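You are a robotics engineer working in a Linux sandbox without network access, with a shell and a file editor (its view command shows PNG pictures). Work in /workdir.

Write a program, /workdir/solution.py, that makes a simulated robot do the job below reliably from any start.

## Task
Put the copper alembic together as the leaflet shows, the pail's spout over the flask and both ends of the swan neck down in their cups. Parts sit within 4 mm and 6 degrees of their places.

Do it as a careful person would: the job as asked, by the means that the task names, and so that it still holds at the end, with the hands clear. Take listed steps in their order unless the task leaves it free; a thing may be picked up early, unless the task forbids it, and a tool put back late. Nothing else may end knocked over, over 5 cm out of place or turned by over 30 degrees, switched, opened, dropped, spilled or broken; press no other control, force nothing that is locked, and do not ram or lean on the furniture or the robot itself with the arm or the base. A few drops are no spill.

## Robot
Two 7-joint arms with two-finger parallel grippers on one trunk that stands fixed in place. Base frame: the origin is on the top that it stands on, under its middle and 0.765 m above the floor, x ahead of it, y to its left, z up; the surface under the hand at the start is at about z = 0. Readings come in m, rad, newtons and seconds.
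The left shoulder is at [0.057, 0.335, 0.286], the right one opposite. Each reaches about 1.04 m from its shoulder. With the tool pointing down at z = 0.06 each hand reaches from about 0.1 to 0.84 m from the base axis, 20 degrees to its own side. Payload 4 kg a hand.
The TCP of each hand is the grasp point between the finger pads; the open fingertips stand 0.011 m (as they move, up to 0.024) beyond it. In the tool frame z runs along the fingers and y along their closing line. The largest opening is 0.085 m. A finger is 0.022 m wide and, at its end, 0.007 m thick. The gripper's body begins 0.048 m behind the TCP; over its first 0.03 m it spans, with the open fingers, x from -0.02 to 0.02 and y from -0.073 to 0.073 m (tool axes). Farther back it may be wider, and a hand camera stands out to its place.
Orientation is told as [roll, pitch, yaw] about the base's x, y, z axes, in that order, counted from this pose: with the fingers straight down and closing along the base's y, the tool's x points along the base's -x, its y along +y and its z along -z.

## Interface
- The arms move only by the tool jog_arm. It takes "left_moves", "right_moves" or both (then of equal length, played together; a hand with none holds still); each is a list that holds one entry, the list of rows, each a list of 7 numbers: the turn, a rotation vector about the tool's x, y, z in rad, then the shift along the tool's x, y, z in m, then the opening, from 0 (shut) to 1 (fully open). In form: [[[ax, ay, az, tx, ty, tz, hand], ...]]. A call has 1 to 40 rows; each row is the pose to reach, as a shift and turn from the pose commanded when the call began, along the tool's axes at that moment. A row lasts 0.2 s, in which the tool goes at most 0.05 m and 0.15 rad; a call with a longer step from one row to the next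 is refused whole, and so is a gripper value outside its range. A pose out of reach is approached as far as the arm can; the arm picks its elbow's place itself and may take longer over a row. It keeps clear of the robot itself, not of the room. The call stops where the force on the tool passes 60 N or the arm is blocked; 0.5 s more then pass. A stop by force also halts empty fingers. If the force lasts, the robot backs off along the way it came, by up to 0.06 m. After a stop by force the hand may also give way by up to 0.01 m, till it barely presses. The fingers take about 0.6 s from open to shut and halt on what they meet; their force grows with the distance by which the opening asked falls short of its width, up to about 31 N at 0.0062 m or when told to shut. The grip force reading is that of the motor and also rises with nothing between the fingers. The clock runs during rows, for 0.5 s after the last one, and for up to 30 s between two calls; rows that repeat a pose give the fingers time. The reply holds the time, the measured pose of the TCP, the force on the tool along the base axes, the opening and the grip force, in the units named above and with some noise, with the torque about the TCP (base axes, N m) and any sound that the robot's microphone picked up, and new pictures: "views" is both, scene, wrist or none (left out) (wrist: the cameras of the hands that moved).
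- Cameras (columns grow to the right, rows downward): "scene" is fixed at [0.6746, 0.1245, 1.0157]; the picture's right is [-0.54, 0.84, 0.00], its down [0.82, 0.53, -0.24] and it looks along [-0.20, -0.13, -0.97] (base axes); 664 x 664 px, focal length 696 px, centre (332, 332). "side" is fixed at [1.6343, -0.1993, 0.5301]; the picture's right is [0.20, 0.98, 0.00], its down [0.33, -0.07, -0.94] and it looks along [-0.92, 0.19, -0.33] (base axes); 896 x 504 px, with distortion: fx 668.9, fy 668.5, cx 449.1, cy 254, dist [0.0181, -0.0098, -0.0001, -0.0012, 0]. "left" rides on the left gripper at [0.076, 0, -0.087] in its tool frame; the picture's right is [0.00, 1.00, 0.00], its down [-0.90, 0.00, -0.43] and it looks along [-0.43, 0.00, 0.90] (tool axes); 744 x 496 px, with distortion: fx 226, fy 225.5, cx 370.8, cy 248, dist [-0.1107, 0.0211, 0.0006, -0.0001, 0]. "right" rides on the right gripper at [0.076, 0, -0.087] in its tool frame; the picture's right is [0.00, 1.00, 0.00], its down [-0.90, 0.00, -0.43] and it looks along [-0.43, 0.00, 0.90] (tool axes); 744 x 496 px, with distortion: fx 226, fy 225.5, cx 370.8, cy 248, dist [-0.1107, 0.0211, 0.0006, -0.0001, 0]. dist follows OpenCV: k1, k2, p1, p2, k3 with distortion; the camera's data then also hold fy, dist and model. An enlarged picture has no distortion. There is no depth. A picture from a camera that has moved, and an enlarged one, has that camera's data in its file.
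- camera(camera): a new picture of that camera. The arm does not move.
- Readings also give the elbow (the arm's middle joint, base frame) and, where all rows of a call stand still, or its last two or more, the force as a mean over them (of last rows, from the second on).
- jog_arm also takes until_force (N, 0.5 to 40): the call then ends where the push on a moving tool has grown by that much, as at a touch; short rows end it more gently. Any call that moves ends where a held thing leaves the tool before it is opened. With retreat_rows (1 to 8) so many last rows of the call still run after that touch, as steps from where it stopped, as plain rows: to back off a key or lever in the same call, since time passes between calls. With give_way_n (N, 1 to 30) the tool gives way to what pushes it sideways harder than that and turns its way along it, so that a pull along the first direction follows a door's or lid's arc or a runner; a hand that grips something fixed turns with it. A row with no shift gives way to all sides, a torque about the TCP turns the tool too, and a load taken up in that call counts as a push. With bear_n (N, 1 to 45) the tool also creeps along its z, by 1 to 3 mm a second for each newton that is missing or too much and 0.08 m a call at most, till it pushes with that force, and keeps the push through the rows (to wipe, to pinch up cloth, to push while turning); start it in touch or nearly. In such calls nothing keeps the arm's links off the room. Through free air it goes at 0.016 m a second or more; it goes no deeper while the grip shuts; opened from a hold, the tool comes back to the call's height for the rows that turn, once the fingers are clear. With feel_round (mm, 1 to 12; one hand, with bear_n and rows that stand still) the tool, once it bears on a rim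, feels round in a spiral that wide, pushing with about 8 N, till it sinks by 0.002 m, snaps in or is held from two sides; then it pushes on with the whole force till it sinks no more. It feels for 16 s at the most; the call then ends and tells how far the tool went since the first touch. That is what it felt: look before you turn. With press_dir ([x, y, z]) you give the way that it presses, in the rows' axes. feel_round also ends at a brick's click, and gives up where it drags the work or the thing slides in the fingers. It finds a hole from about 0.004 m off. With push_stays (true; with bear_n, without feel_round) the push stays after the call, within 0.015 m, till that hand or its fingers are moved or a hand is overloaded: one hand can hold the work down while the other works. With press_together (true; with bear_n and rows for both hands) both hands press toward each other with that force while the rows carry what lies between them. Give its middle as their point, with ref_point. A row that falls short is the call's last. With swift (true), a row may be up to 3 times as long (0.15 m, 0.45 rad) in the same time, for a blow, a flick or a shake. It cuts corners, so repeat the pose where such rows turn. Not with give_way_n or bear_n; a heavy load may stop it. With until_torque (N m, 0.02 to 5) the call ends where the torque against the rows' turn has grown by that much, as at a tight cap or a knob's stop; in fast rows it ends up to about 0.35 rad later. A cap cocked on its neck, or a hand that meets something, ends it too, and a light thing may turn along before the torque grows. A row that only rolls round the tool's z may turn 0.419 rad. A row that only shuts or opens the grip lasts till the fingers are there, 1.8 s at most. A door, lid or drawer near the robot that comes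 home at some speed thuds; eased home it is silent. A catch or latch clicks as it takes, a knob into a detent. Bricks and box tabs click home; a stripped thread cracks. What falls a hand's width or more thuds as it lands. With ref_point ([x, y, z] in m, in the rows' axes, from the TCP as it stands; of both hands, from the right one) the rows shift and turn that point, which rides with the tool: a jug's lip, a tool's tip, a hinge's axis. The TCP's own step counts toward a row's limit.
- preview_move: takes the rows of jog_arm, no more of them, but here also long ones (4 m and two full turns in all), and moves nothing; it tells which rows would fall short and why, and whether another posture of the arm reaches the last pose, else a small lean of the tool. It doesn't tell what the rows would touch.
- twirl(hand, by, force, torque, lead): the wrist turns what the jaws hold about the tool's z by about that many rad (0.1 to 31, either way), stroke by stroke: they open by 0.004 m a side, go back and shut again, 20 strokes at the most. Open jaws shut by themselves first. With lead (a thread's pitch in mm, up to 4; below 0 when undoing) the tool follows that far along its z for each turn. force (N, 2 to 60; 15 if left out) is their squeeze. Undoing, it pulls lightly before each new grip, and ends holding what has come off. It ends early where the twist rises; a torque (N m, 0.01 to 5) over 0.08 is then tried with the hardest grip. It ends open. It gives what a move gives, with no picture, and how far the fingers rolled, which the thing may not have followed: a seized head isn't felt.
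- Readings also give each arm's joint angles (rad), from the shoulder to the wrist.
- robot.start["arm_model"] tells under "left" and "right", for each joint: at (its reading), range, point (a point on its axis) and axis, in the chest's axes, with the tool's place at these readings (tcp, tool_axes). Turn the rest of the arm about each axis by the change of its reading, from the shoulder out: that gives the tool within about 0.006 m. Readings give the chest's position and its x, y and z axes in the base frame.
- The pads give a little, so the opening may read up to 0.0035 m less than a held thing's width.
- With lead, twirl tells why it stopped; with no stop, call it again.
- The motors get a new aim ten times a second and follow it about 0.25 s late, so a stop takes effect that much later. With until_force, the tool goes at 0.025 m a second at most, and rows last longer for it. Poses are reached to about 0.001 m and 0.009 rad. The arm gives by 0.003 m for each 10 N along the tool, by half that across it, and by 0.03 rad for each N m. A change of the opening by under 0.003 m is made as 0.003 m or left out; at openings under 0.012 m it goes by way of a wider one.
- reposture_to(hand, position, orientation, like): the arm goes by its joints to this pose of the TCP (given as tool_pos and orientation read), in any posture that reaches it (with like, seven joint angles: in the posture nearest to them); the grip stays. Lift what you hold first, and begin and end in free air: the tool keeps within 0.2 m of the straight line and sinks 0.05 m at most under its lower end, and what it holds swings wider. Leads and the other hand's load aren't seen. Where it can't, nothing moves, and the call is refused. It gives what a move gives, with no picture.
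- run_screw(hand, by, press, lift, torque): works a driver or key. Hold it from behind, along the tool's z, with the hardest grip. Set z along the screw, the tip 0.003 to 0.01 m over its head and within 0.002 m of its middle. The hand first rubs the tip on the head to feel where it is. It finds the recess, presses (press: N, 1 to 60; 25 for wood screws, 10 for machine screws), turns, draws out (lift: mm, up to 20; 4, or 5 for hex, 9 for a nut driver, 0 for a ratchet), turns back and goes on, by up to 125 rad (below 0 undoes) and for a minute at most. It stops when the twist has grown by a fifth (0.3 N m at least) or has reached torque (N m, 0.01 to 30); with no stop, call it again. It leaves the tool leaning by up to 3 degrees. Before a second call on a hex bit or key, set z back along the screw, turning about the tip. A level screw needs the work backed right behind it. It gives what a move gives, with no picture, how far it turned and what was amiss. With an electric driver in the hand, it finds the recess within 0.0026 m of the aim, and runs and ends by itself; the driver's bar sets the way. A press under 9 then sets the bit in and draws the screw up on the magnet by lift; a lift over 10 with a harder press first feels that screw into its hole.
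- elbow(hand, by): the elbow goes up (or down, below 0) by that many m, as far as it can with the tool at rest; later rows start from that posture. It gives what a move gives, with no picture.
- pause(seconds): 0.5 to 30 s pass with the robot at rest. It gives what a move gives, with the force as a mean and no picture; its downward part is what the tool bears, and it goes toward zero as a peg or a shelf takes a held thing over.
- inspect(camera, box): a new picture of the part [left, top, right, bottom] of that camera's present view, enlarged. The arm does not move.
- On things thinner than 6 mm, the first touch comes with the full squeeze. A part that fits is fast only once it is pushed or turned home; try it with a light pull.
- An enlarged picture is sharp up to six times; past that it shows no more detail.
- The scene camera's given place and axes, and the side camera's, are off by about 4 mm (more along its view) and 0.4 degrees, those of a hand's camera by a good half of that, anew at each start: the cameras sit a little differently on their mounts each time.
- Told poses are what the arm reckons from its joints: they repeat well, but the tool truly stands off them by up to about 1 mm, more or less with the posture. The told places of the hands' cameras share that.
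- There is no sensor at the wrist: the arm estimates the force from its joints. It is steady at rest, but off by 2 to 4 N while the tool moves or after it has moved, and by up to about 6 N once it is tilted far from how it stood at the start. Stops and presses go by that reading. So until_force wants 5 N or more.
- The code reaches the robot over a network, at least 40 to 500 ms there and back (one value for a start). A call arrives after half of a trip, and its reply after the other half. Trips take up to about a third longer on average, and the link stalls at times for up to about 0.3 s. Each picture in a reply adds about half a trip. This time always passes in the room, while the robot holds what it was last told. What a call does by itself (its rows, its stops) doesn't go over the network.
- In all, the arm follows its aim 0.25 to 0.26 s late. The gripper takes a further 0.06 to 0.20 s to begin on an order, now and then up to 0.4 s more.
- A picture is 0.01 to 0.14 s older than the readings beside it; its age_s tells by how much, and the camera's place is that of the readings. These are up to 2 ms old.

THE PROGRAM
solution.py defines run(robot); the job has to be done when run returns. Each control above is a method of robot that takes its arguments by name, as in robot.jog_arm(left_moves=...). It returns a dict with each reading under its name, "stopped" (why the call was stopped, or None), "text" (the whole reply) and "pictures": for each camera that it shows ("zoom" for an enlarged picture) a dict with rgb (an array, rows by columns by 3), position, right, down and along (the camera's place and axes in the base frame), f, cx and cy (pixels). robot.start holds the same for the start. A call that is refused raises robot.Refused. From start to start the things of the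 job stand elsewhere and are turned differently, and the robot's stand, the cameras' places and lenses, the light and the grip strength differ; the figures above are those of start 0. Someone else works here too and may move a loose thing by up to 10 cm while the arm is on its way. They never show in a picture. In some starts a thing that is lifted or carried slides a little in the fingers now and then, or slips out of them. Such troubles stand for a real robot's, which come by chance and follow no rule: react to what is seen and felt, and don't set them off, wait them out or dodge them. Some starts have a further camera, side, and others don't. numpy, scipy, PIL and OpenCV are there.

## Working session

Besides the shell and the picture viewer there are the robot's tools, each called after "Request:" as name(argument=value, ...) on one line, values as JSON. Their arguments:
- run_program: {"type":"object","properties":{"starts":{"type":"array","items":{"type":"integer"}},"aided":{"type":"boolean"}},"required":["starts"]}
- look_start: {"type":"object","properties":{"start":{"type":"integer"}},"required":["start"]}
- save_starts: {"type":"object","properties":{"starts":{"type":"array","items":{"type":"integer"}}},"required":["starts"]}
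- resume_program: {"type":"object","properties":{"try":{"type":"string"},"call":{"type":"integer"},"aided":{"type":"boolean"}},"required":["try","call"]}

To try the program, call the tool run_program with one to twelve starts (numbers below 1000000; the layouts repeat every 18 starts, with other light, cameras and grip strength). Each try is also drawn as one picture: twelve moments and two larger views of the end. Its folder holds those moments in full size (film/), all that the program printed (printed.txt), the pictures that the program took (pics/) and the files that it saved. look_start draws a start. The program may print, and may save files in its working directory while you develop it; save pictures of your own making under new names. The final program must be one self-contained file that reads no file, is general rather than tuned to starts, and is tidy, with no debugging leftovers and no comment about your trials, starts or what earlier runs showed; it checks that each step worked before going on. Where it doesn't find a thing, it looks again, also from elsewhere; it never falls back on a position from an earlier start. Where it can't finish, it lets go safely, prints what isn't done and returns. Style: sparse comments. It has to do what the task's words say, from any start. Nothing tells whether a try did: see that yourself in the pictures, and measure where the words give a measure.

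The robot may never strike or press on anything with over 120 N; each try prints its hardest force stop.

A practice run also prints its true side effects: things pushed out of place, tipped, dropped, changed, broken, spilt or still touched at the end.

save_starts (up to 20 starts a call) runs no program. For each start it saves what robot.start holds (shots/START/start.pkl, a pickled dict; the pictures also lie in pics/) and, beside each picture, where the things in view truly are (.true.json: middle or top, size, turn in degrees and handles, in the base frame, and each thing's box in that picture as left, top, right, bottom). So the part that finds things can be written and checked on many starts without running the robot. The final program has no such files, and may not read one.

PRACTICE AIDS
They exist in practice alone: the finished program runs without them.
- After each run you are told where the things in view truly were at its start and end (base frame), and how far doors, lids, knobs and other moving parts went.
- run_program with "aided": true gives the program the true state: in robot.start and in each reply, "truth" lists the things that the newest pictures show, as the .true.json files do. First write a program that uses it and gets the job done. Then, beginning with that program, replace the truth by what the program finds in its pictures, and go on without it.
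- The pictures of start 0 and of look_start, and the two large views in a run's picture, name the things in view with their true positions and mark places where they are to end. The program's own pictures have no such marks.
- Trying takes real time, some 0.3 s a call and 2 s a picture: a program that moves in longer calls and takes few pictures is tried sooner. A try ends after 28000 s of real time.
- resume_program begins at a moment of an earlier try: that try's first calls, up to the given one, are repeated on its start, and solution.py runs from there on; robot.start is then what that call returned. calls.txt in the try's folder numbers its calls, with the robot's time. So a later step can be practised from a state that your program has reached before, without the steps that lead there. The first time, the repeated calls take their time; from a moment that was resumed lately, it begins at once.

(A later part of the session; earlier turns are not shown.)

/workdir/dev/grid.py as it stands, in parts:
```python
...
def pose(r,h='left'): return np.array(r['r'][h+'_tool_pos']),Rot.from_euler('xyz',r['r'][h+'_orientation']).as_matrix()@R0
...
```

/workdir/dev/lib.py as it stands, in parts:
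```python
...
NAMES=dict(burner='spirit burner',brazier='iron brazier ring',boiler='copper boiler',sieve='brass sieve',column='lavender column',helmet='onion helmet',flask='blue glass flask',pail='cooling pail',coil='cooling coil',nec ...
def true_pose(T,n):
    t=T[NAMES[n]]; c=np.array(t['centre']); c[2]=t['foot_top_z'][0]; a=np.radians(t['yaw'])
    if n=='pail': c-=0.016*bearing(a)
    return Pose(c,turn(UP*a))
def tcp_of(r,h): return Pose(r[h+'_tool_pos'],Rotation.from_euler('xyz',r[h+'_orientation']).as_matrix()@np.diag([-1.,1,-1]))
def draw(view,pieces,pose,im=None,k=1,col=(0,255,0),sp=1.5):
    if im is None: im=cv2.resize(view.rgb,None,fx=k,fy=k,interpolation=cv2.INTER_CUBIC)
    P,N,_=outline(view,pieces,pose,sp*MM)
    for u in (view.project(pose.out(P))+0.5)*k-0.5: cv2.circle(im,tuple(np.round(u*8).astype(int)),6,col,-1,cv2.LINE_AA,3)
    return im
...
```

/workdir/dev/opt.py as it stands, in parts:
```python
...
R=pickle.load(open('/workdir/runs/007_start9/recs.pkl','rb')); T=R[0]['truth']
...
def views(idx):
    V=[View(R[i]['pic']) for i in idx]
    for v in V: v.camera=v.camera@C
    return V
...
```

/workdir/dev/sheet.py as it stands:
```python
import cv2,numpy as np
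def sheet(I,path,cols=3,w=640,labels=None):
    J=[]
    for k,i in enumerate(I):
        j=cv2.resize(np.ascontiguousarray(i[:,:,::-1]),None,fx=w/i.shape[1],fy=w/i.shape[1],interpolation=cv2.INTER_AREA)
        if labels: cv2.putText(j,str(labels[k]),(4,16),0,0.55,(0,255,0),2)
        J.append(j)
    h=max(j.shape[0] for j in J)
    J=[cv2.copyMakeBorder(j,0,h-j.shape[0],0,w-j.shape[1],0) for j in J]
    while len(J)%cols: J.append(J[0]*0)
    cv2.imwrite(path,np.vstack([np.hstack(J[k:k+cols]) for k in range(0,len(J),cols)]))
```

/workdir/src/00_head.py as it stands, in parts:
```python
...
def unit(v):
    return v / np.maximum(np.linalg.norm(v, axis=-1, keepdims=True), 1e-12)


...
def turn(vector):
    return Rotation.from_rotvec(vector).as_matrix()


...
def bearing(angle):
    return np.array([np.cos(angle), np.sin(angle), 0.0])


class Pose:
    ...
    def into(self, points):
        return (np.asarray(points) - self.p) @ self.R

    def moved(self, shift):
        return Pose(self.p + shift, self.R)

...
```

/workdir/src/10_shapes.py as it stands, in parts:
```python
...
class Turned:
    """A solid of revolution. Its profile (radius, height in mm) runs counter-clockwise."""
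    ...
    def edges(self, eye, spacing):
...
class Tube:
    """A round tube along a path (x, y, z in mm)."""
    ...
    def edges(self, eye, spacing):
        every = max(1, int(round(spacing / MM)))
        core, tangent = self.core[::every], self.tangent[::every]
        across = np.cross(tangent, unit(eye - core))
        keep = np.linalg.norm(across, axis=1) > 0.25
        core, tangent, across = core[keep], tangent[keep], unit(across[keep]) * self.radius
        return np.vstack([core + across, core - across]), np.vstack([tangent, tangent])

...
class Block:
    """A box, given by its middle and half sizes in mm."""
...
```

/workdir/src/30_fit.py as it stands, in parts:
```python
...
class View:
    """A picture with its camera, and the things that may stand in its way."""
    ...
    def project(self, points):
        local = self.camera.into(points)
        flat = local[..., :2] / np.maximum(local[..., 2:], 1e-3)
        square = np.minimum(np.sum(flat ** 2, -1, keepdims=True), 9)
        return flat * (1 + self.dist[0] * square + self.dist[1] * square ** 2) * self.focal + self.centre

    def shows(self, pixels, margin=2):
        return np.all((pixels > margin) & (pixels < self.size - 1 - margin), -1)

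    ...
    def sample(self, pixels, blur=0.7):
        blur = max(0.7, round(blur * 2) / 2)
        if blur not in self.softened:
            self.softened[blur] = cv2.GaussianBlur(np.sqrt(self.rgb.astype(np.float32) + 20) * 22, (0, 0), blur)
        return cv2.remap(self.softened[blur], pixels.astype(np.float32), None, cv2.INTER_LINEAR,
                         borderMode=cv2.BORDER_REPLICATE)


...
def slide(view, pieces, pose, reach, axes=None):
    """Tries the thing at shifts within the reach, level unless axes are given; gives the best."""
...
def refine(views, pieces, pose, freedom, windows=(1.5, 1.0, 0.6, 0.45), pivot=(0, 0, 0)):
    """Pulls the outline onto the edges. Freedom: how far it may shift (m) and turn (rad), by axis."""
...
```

View /workdir/view/a.png

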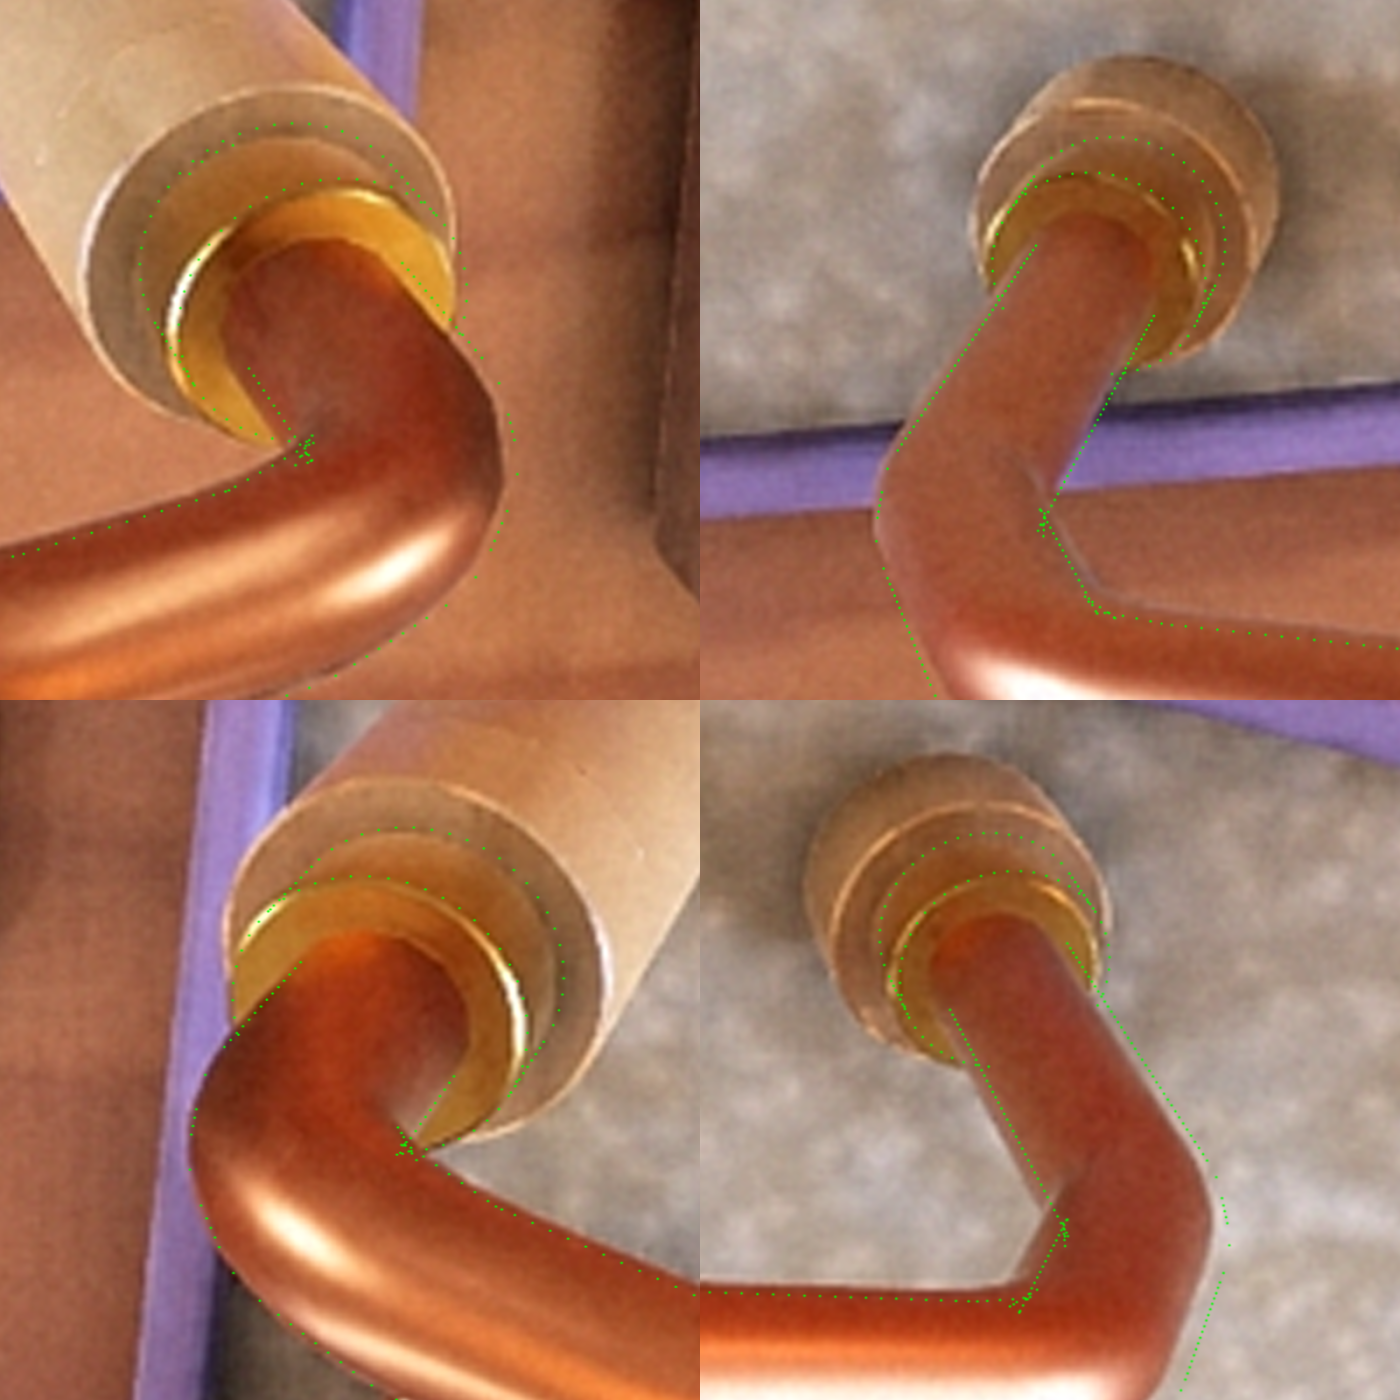

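View /workdir/view/b.png

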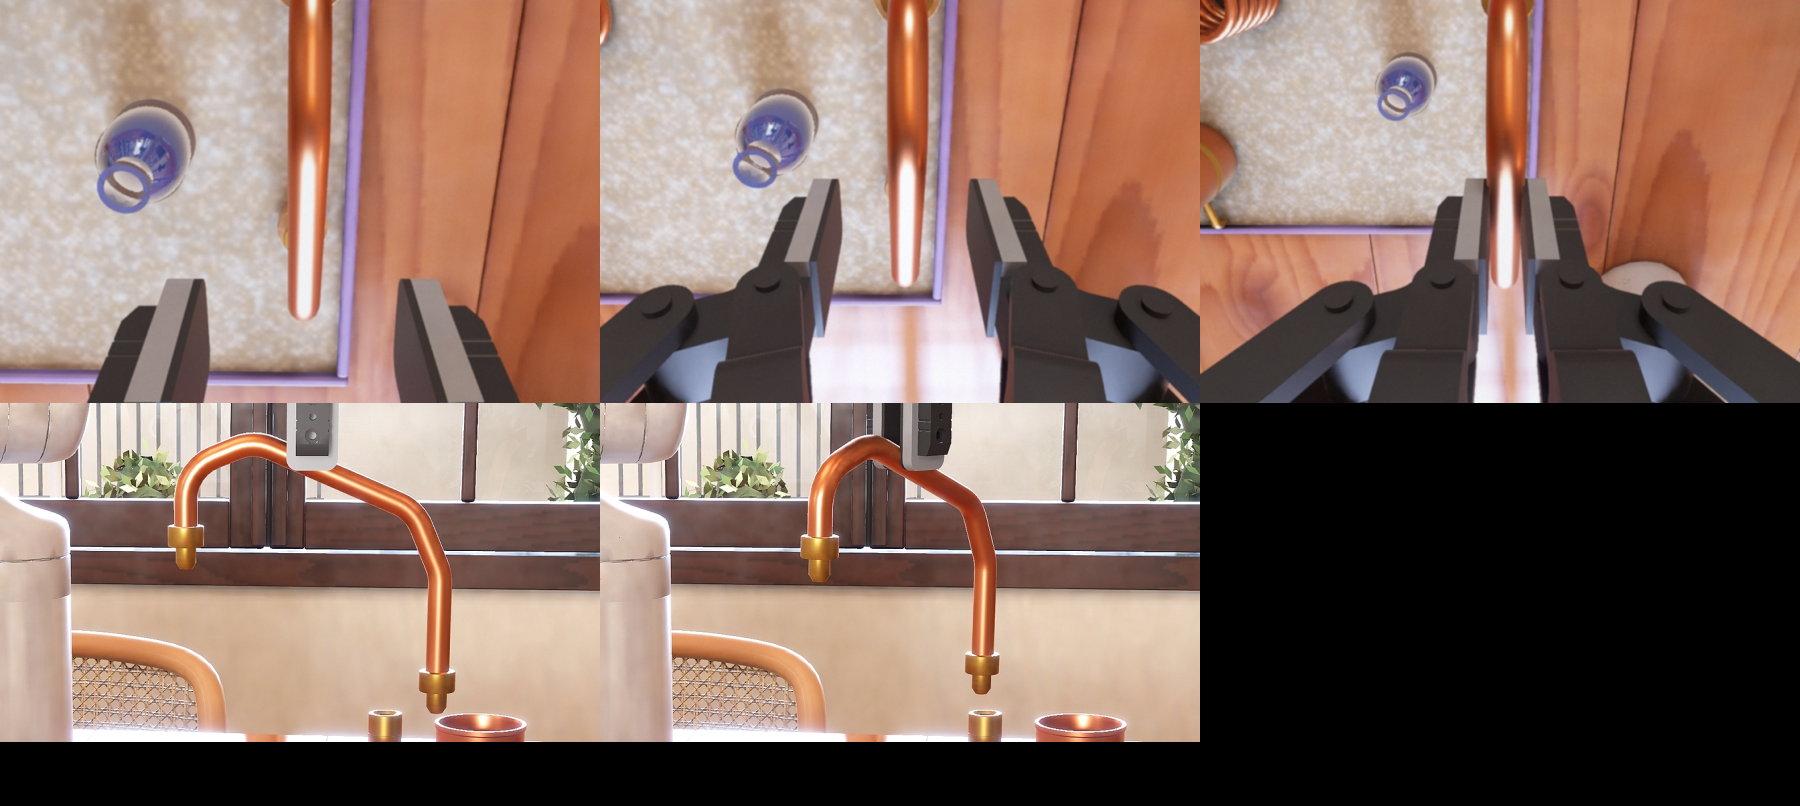

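```bash
cd /workdir/dev && cat > t3.py <<'E'
from opt import *
V=views([30,31,32,33]); p=true_pose(T,'neck').moved([0.0002,-0.0007,0]); PS=[p]*4
R6=pickle.load(open('/workdir/runs/006_start12/recs.pkl','rb')); by={r['tag']:r for r in R6}
held=tcp_of(by['at swan neck']['r'],'left').inv()@true_pose(R6[0]['truth'],'neck')
for t in('show swan neck','show2 swan neck'):
    v=View(by[t]['pic']); q=tcp_of(by[t]['r'],'left')@held
    q=slide(v,SHAPES['neck'],q,0.02,v.camera.R.T[:2]); f=refine([v],SHAPES['neck'],q,np.array([3*MM]*3+[0.03]*3)); print(f.match); V.append(v); PS.append(f.pose)
pts=np.array([(-55,102),(-52,107.5),(-45,113.3),(-33,118.6),(-27,119.6),(-21,118.8),(38,94.5),(43,91.5),(47,86),(55,67)])
def model(x):
    a=56+x[0]; z=64+x[1]; c=pts+x[6:26].reshape(-1,2)
    def fer(at,tip): return Tube([(at,0,tip+10+x[2]),(at,0,tip+19+x[3])],8+x[4])
    path=[(-a,z+20),(-a,97)]+list(c)+[(a,61),(a,20)]
    return [fer(-a,z),fer(a,0),Tube([(u,0,w) for u,w in path],5+x[5])],a,z
def score(v,pieces,pose,blur,rings):
    eye=pose.into(v.camera.p); P,Tn=(np.vstack(x) for x in zip(*(q.edges(eye,MM) for q in pieces)))
    a=np.linspace(0,2*np.pi,40,False); rad=np.stack([np.cos(a),np.sin(a),0*a],1)
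    for c,r in rings: P=np.vstack([P,c+rad*r]); Tn=np.vstack([Tn,np.cross(UP,rad)])
    U=v.project(pose.out(P)); N=unit((v.project(pose.out(P+Tn*1e-4))-U)[:,::-1]*[1,-1])
    g=np.linalg.norm(v.sample((U+N*blur)[None],blur)-v.sample((U-N*blur)[None],blur),axis=2)[0]*v.shows(U)
    return (g/(g+40)).mean()
def f(x,blur):
    pieces,a,z=model(x); s=0
    rings=[(np.array([u,0,w+h])*MM,(8+x[4])*MM) for u,w in((-a,z),(a,0)) for h in(10+x[2],19+x[3])]
    for k,(v,q) in enumerate(zip(V,PS)):
        d=x[26+6*k:][:6]; s+=score(v,pieces,q@Pose(d[:3]*MM,turn(d[3:]*0.01)),blur,rings)-np.sum(d**2)*(0.003 if k<4 else 0.0001)
    return -s+0.0003*np.sum(x[:26]**2)
x=np.zeros(26+36)
for blur in(2,1): x=minimize(f,x,args=(blur,),method='BFGS',options=dict(eps=0.15,maxiter=40)).x; print(f(x,1),x[:6],pts+x[6:26].reshape(-1,2),x[26:].reshape(-1,6),sep='\n')
E
time python t3.py | tail -19 | tr '\n' ' '
```

```text
 [-0.15 -0.32 -0.13 -0.33  0.13 -0.35]] -2.7899729245430205 [-0.06  0.32  0.59 -0.21 -0.54 -0.03] [[-54.62 101.84]  [-52.07 107.49]  [-45.13 113.35]  [-33.   118.48]  [-27.04 119.62]  [-20.9  118.86]  [ 37.87  94.09]  [ 42.73  91.19]  [ 46.6   85.82]  [ 54.67  66.91]] [[ 0.08 -1.53  0.05 -1.51 -0.05 -0.5 ]  [ 0.19 -0.6  -0.39 -0.35  0.23 -0.26]  [-0.43 -0.74 -0.52 -0.64 -0.11 -0.28]  [-0.02 -1.21 -0.   -0.65  0.04 -0.9 ]  [ 0.1   0.01  0.08 -0.06 -0.11 -0.02]  [-0.21 -0.42 -0.23 -0.38  0.11 -0.34]] 
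real	0m19.654s
user	0m19.630s
sys	0m0.183s
```

```bash
cd /workdir && cat > src/20_parts.py <<'E'
def cup(top):
    return [(10, top - 0.5), (9.6, top), (7.5, top), (5.3, top - 2.2), (5.3, top - 12), (0, top - 12)]


def ring(inner, outer, low, high, at=0.0):
    profile = [(inner, low), (outer, low), (outer, high), (inner + 1.1, high), (inner, high - 1.1)]
    return Turned(profile, profile[2:], at)


def ferrule(at, tip):
    profile = [(0, 0), (2.8, 0), (4.5, 3), (4.5, 10), (7.5, 10), (7.5, 19), (0, 19)]
    return Turned([(r, z + tip) for r, z in profile], [(7.5, 19 + tip)], at)


def post(at, top):
    return Turned([(0, -4), (10.3, -4), (10.3, top), (0, top)], [(10.3, top)], at)


def helix(radius, low, high, turns):
    angle = np.linspace(0, 2 * np.pi * turns, 200)
    return list(zip(radius * np.cos(angle), radius * np.sin(angle), np.linspace(low, high, 200)))


INNER_RING, OUTER_RING = ring(20.7, 23.9, 18, 21.6, -68), ring(38.7, 43, 18, 22, -68)
SMALL_RING = ring(18.6, 21.9, 18, 21.8, 102)
DISH = Turned([(0, 88), (34, 88), (34, 98), (30.6, 98), (29.5, 97), (29.5, 92), (0, 92)], [(34, 98), (30.6, 98)], 44)
SPOUT = Tube([(29, 0, 14), (52, 0, 12.4), (55.5, 0, 11.2), (58, 0, 8), (58, 0, 4)], 2.6)
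BARS = [Block((*(36 * bearing(a)[:2]), 26.5), (2, 4, 17.5), a * UP) for a in np.radians(range(0, 360, 60))]
LEAD = Tube([(23, 0, 57), (17, 11, 60.3), (5.2, 6.8, 62.2), (0, 0, 67), (0, 0, 84)], 2.5)

SHAPES = dict(
    stand=[INNER_RING, OUTER_RING, SMALL_RING, DISH, Block((0, 0, 9), (130, 60, 9))],
    burner=[Turned([(0, 0), (18.5, 0), (20, 2), (20, 20), (16, 25), (7, 27), (7, 32), (2.8, 32), (2.8, 39), (0, 39)],
                   [(7, 32), (2.8, 39)])],
    brazier=[Turned([(35, 0), (37, 0), (38, 1), (38, 9), (35, 9)]),
             Turned([(34, 44), (38, 44), (38, 58), (35.7, 58), (34, 56.4)]), *BARS],
    boiler=[Turned([(0, 0), (30.5, 0), (33.5, 3), (33.5, 8), (39, 8), (45, 20), (47.5, 33), (46.3, 46), (39, 60),
                    (28, 68), (28, 88), (26.8, 88), (25.5, 86), (25.5, 66), (20, 66), (20, 10), (0, 10)],
                   [(28, 88), (26.8, 88), (20, 66)])],
    sieve=[Turned([(0, 0), (23.5, 0), (24.1, 0.6), (24.1, 3), (6, 3), (6, 27.8), (4.8, 29), (0, 29)], [(4.8, 29)])],
    column=[Turned([(0, 0), (23, 0), (25, 2), (25, 10), (29, 10), (29, 14), (28, 15), (28, 56), (29, 60), (26.8, 60),
                    (25.4, 57.5), (25.4, 44), (0, 44)], [(29, 60), (26.8, 60)])],
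    helmet=[Turned([(0, 0), (23, 0), (25, 2), (25, 10), (28, 10), (28, 12.5), (26.5, 14), (29.5, 20), (30, 28),
                    (27, 38), (18.5, 46), (10.5, 51), (9, 55), (10, 55)] + cup(68), cup(68)[2:4])],
    flask=[Turned([(0, 0), (16, 0), (18, 2), (18, 28), (15, 37), (8, 44), (8, 54), (9.5, 56), (7, 56), (7, 50), (0, 50)],
                  [(9.5, 56), (7, 56)])],
    pail=[Turned([(0, 0), (27.5, 0), (29, 1.5), (29, 72), (30, 75), (27.4, 75), (26.4, 72), (26.4, 3), (0, 3)],
                 [(30, 75), (27.4, 75)]), SPOUT],
    coil=[Turned([(0, 84), (8, 84), (10, 87)] + cup(105), cup(105)[2:4]), Tube(helix(23, 2.5, 57, 5), 2.5), LEAD],
    neck=[ferrule(-56, 64), ferrule(56, 0),
          Tube([(x, 0, z) for x, z in [(-56, 83), (-56, 97), (-54.6, 101.8), (-52, 107.5), (-45, 113.3), (-33, 118.5),
                                       (-27, 119.6), (-21, 118.8), (38, 94.1), (42.7, 91.2), (46.6, 85.8), (54.7, 67),
                                       (56, 61), (56, 19)]], 5)],
    rack=[post(-56, 74), post(56, 10)],
    leaflet=[Block((0, -28.5, 132.5), (210, 1, 148.5), (-0.468, 0, 0))])


@dataclass
class Part:
    """How a part is held and where it belongs. Lengths are in mm, heights over its foot."""
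    base: str             # what it rests on
    seat: tuple           # its place in the frame of that
    socket: list          # the pieces of the base that receive it
    depth: float          # how far it sinks in
    width: float          # across the grip
    grip: float           # height of the middle of the grip
    floor: float          # the fingers stay above this
    mark: list = None     # the pieces that show how it is turned
    ways: int = 24        # in how many ways round it can be seated


PARTS = dict(
    burner=Part("stand", (-68, 0, 18), [INNER_RING, OUTER_RING], 4, 40, 15, 7.5),
    brazier=Part("stand", (-68, 0, 18), [OUTER_RING], 4, 76, 50, 37, BARS, 6),
    boiler=Part("brazier", (0, 0, 50), SHAPES["brazier"][:2], 8, 56, 80, 70),
    sieve=Part("boiler", (0, 0, 66), SHAPES["boiler"], 22, 12, 22, 14),
    column=Part("boiler", (0, 0, 78), SHAPES["boiler"], 10, 57, 49, 35),
    helmet=Part("column", (0, 0, 50), SHAPES["column"], 10, 20, 62, 53.5),
    flask=Part("stand", (102, 0, 18), [SMALL_RING], 4, 36, 22, 11),
    pail=Part("stand", (44, 0, 92), [DISH], 6, 59, 65, 52, [SPOUT], 1),
    coil=Part("pail", (0, 0, 3), SHAPES["pail"][:1], 72, 20, 97, 86, SHAPES["coil"][1:], 1),
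    neck=Part("coil", (-56, 0, 95), SHAPES["coil"][:1], 10, 10, 110, 98, SHAPES["neck"], 1))


E
cat > dev/t3.py <<'E'
from lib import *
I=[]
for k in (0,3,7,11):
    S=pickle.load(open(f'/workdir/shots/{k}/start.pkl','rb'))
    for c in('scene','side'):
        if c not in S['pictures']: continue
        T={t['name']:t for t in json.load(open(f'/workdir/shots/{k}/pics/000_{c}.true.json'))['things']}
        if 'alembic leaflet' not in T: continue
        v=View(S['pictures'][c]); p=true_pose(T,'leaflet'); I.append(draw(v,SHAPES['leaflet'],p,k=2,sp=8))
        for n in('neck','stand','brazier'):
            if NAMES[n] in T: draw(v,SHAPES[n]+(SHAPES['rack'] if n=='neck' else []),true_pose(T,n),I[-1],k=2,sp=3)
sheet(I[:4],'/workdir/view/a.png',2,900)
# distance of table parts to trays
for k in range(18):
    T={}
    for f in glob.glob(f'/workdir/shots/{k}/pics/*.true.json'):
        T.update({t['name']:t for t in json.load(open(f))['things']})
    st=true_pose(T,'stand')
    print(k,' '.join(f"{n}{tuple(int(x) for x in st.into(true_pose(T,n).p)*1e3)}" for n in PARTS if NAMES[n] in T and true_pose(T,n).p[2]<0.004))
E
cd dev; python t3.py
```

```text
0 brazier(-69, -138, 0) sieve(-93, -247, 0)
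1 sieve(-113, -167, 0)
2 brazier(-121, -255, 0) sieve(-104, -108, 0)
3 brazier(-87, -280, 0) sieve(-103, -160, 0)
4 sieve(-81, -175, 0)
5 burner(-90, -192, 0) sieve(-89, -272, 0)
6 burner(-89, -227, 0) column(-103, -135, 0)
7 sieve(-94, -185, 0)
8 burner(-73, -129, 0)
9 burner(-74, -147, 0) column(-112, -234, 0)
10 burner(-73, -158, 0)
11 burner(-100, -226, 0) sieve(-105, -129, 0)
12 brazier(-77, -202, 0)
13 sieve(-91, -237, 0)
14 brazier(-82, -133, 0) sieve(-81, -252, 0)
15 burner(-104, -113, 0) brazier(-102, -214, 0)
16 burner(-87, -240, 0) sieve(-78, -142, 0)
17 sieve(-81, -259, 0)
```

View /workdir/view/a.png

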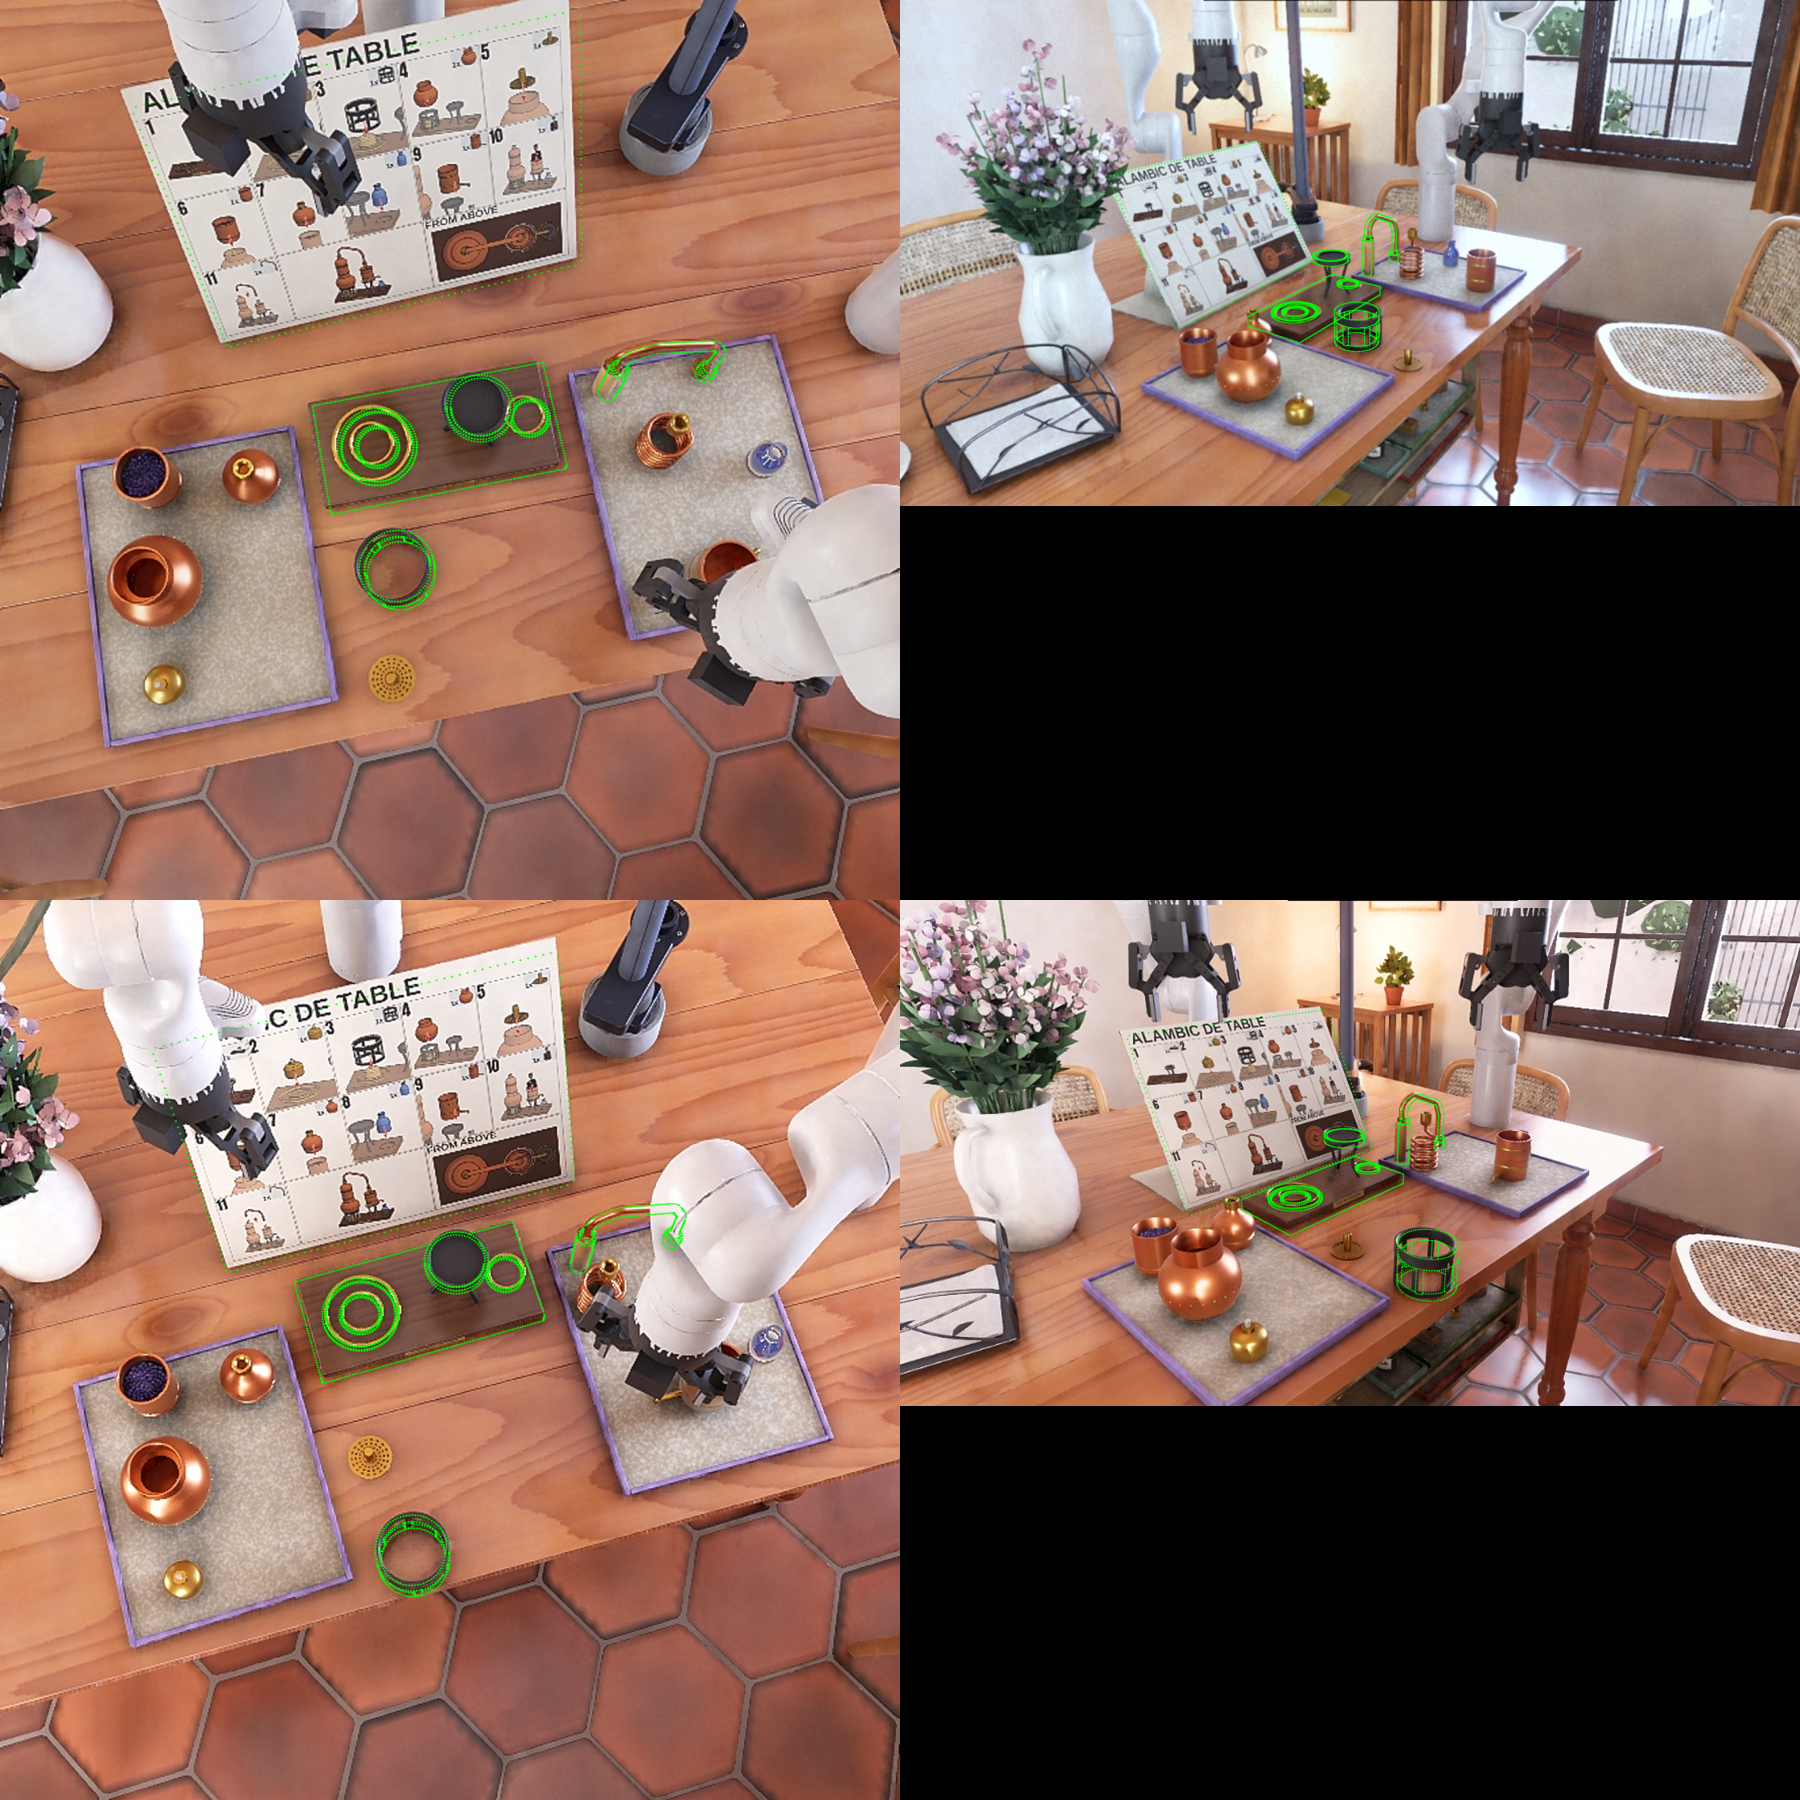

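```bash
cd /workdir && df -h . | tail -1; du -sh runs; head -5 runs/007_start9/calls.txt | cut -c1-200; ls runs/007_start9/pics | head -12; cat runs/007_start9/pics/00[3-6]_zoom.json | head -c 900; echo; grep -h "stop\|reach" runs/00[4-7]*/log.txt | cut -c1-300 | head -8; python - <<'E'
import pickle
S=pickle.load(open('shots/0/start.pkl','rb')); print(S.keys()); print({k:v for k,v in S['pictures']['left'].items() if k!='rgb'}); print([j['range'] for j in S['arm_model']['left']['joints']] if 'joints' in S['arm_model']['left'] else S['arm_model']['left'])
E
```

```text
/dev/vda        252G  1.9G   80G   3% /
251M	runs
1 2.2 s jog_arm
2 9.5 s reposture_to
3 9.7 s camera
4 10.6 s jog_arm
5 10.8 s inspect
000_left.json
000_left.png
000_right.json
000_right.png
000_scene.json
000_scene.png
000_side.json
000_side.png
004_scene.json
004_scene.png
006_zoom.json
006_zoom.png
{"position": [0.5719, 0.2243, 0.3377], "right": [-0.3443, -0.9389, 0.0041], "down": [-0.8473, 0.3126, 0.4296], "along": [-0.4046, 0.1444, -0.9031], "f": 579.3, "cx": 372.6, "cy": 75.9, "age_s": 0.037}
{'stopped': None, 'text': 'left hand would fall short: row 2 (row 2: joint 4 at its end (1 is at the shoulder); short by 0.368 m and 0.0 rad; no clear posture reaches the last pose from here)', 'left hand would fall short': 'row 2 (row 2: joint 4 at its end (1 is at the shoulder); short by 0.368 m a
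      ['left hand out of reach, approached as far as the arm can: row 7 (row 7: joint 6, 7 at its end (1 is at the shoulder); short by 0.001 m and 0.087 rad)', "left joints allow a turn about the tool's z of: [6.283, 0.0]"]
      ['left hand out of reach, approached as far as the arm can: row 1 (row 1: joint 6, 7 at its end (1 is at the shoulder); short by 0.001 m and 0.105 rad)', "left joints allow a turn about the tool's z of: [6.283, 0.0]"]
      ['left hand out of reach, approached as far as the arm can: row 1 (row 1: joint 6, 7 at its end (1 is at the shoulder); short by 0.006 m and 0.122 rad)', "left joints allow a turn about the tool's z of: [6.283, 0.0]"]
      ['left hand out of reach, approached as far as the arm can: row 1 (row 1: joint 6, 7 at its end (1 is at the shoulder); short by 0.013 m and 0.122 rad)', "left joints allow a turn about the tool's z of: [6.283, 0.0]"]
      ['left hand out of reach, approached as far as the arm can: row 1 (row 1: joint 6, 7 at its end (1 is at the shoulder); short by 0.014 m and 0.122 rad)', "left joints allow a turn about the tool's z of: [6.283, 0.0]"]
left hand out of reach, approached as far as the arm can: row 1
      ['left hand out of reach, approached as far as the arm can: row 20 (row 20: joint 6, 7 at its end (1 is at the shoulder); short by 0.003 m and 0.087 rad)', "left joints allow a turn about the tool's z of: [6.283, 0.0]"]
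dict_keys(['stopped', 'text', 'time', 'left_tool_pos', 'left_orientation', 'left_wrist_force', 'left_ft_torque', 'left_gripper_width', 'left_gripper_force', 'left_joint angles', 'left_elbow', 'right_tool_pos', 'right_orientation', 'right_wrist_force', 'right_ft_torque', 'right_gripper_width', 'right_gripper_force', 'right_joint angles', 'right_elbow', 'chest position', 'chest axes', 'pictures', 'arm_model'])
{'position': array([0.4531, 0.2801, 0.3514]), 'right': array([-8.0e-04,  1.0e+00, -2.1e-03]), 'down': array([0.9034, 0.0016, 0.4289]), 'along': array([ 0.4289, -0.0016, -0.9034]), 'f': 226.0, 'cx': 370.8, 'cy': 248.0, 'fy': 225.5, 'dist': array([-1.107e-01,  2.110e-02,  6.000e-04, -1.000e-04,  0.000e+00]), 'model': 'radial', 'age_s': 0.03}
{'at': [-0.5229, 0.67719, -1.14092, 1.43414, 0.61383, 1.41773, 2.51764], 'range': [[-3.05433, 3.05433], [-2.19911, 2.19911], [-3.05433, 3.05433], [0.03491, 2.53073], [-3.05433, 3.05433], [-2.04204, 2.04204], [-3.05433, 3.05433]], 'point': [[0.06, 0.33, -0.1283], [0.0573, 0.3347, 0.0], [0.1683, 0.406, 0.164], [0.28, 0.4673, 0.3316], [0.4446, 0.3425, 0.3034], [0.5295, 0.2812, 0.2873], [0.5294, 0.281, 0.1198]], 'axis': [[0.0, 0.0, -1.0], [-0.4994, 0.8664, 0.0], [0.5429, 0.3129, 0.7794], [0.4057, 0.7148, -0.5696], [0.8024, -0.577, -0.1525], [0.5838, 0.8119, -0.0003], [-0.0002, -0.0003, -1.0]], 'slides': [False, False, False, False, False, False, False], 'tcp': [0.5294, 0.281, -0.0222], 'tool_axes': [[-1.0, -0.0007, 0.0002], [-0.0007, 1.0, -0.0003], [-0.0002, -0.0003, -1.0]]}
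```

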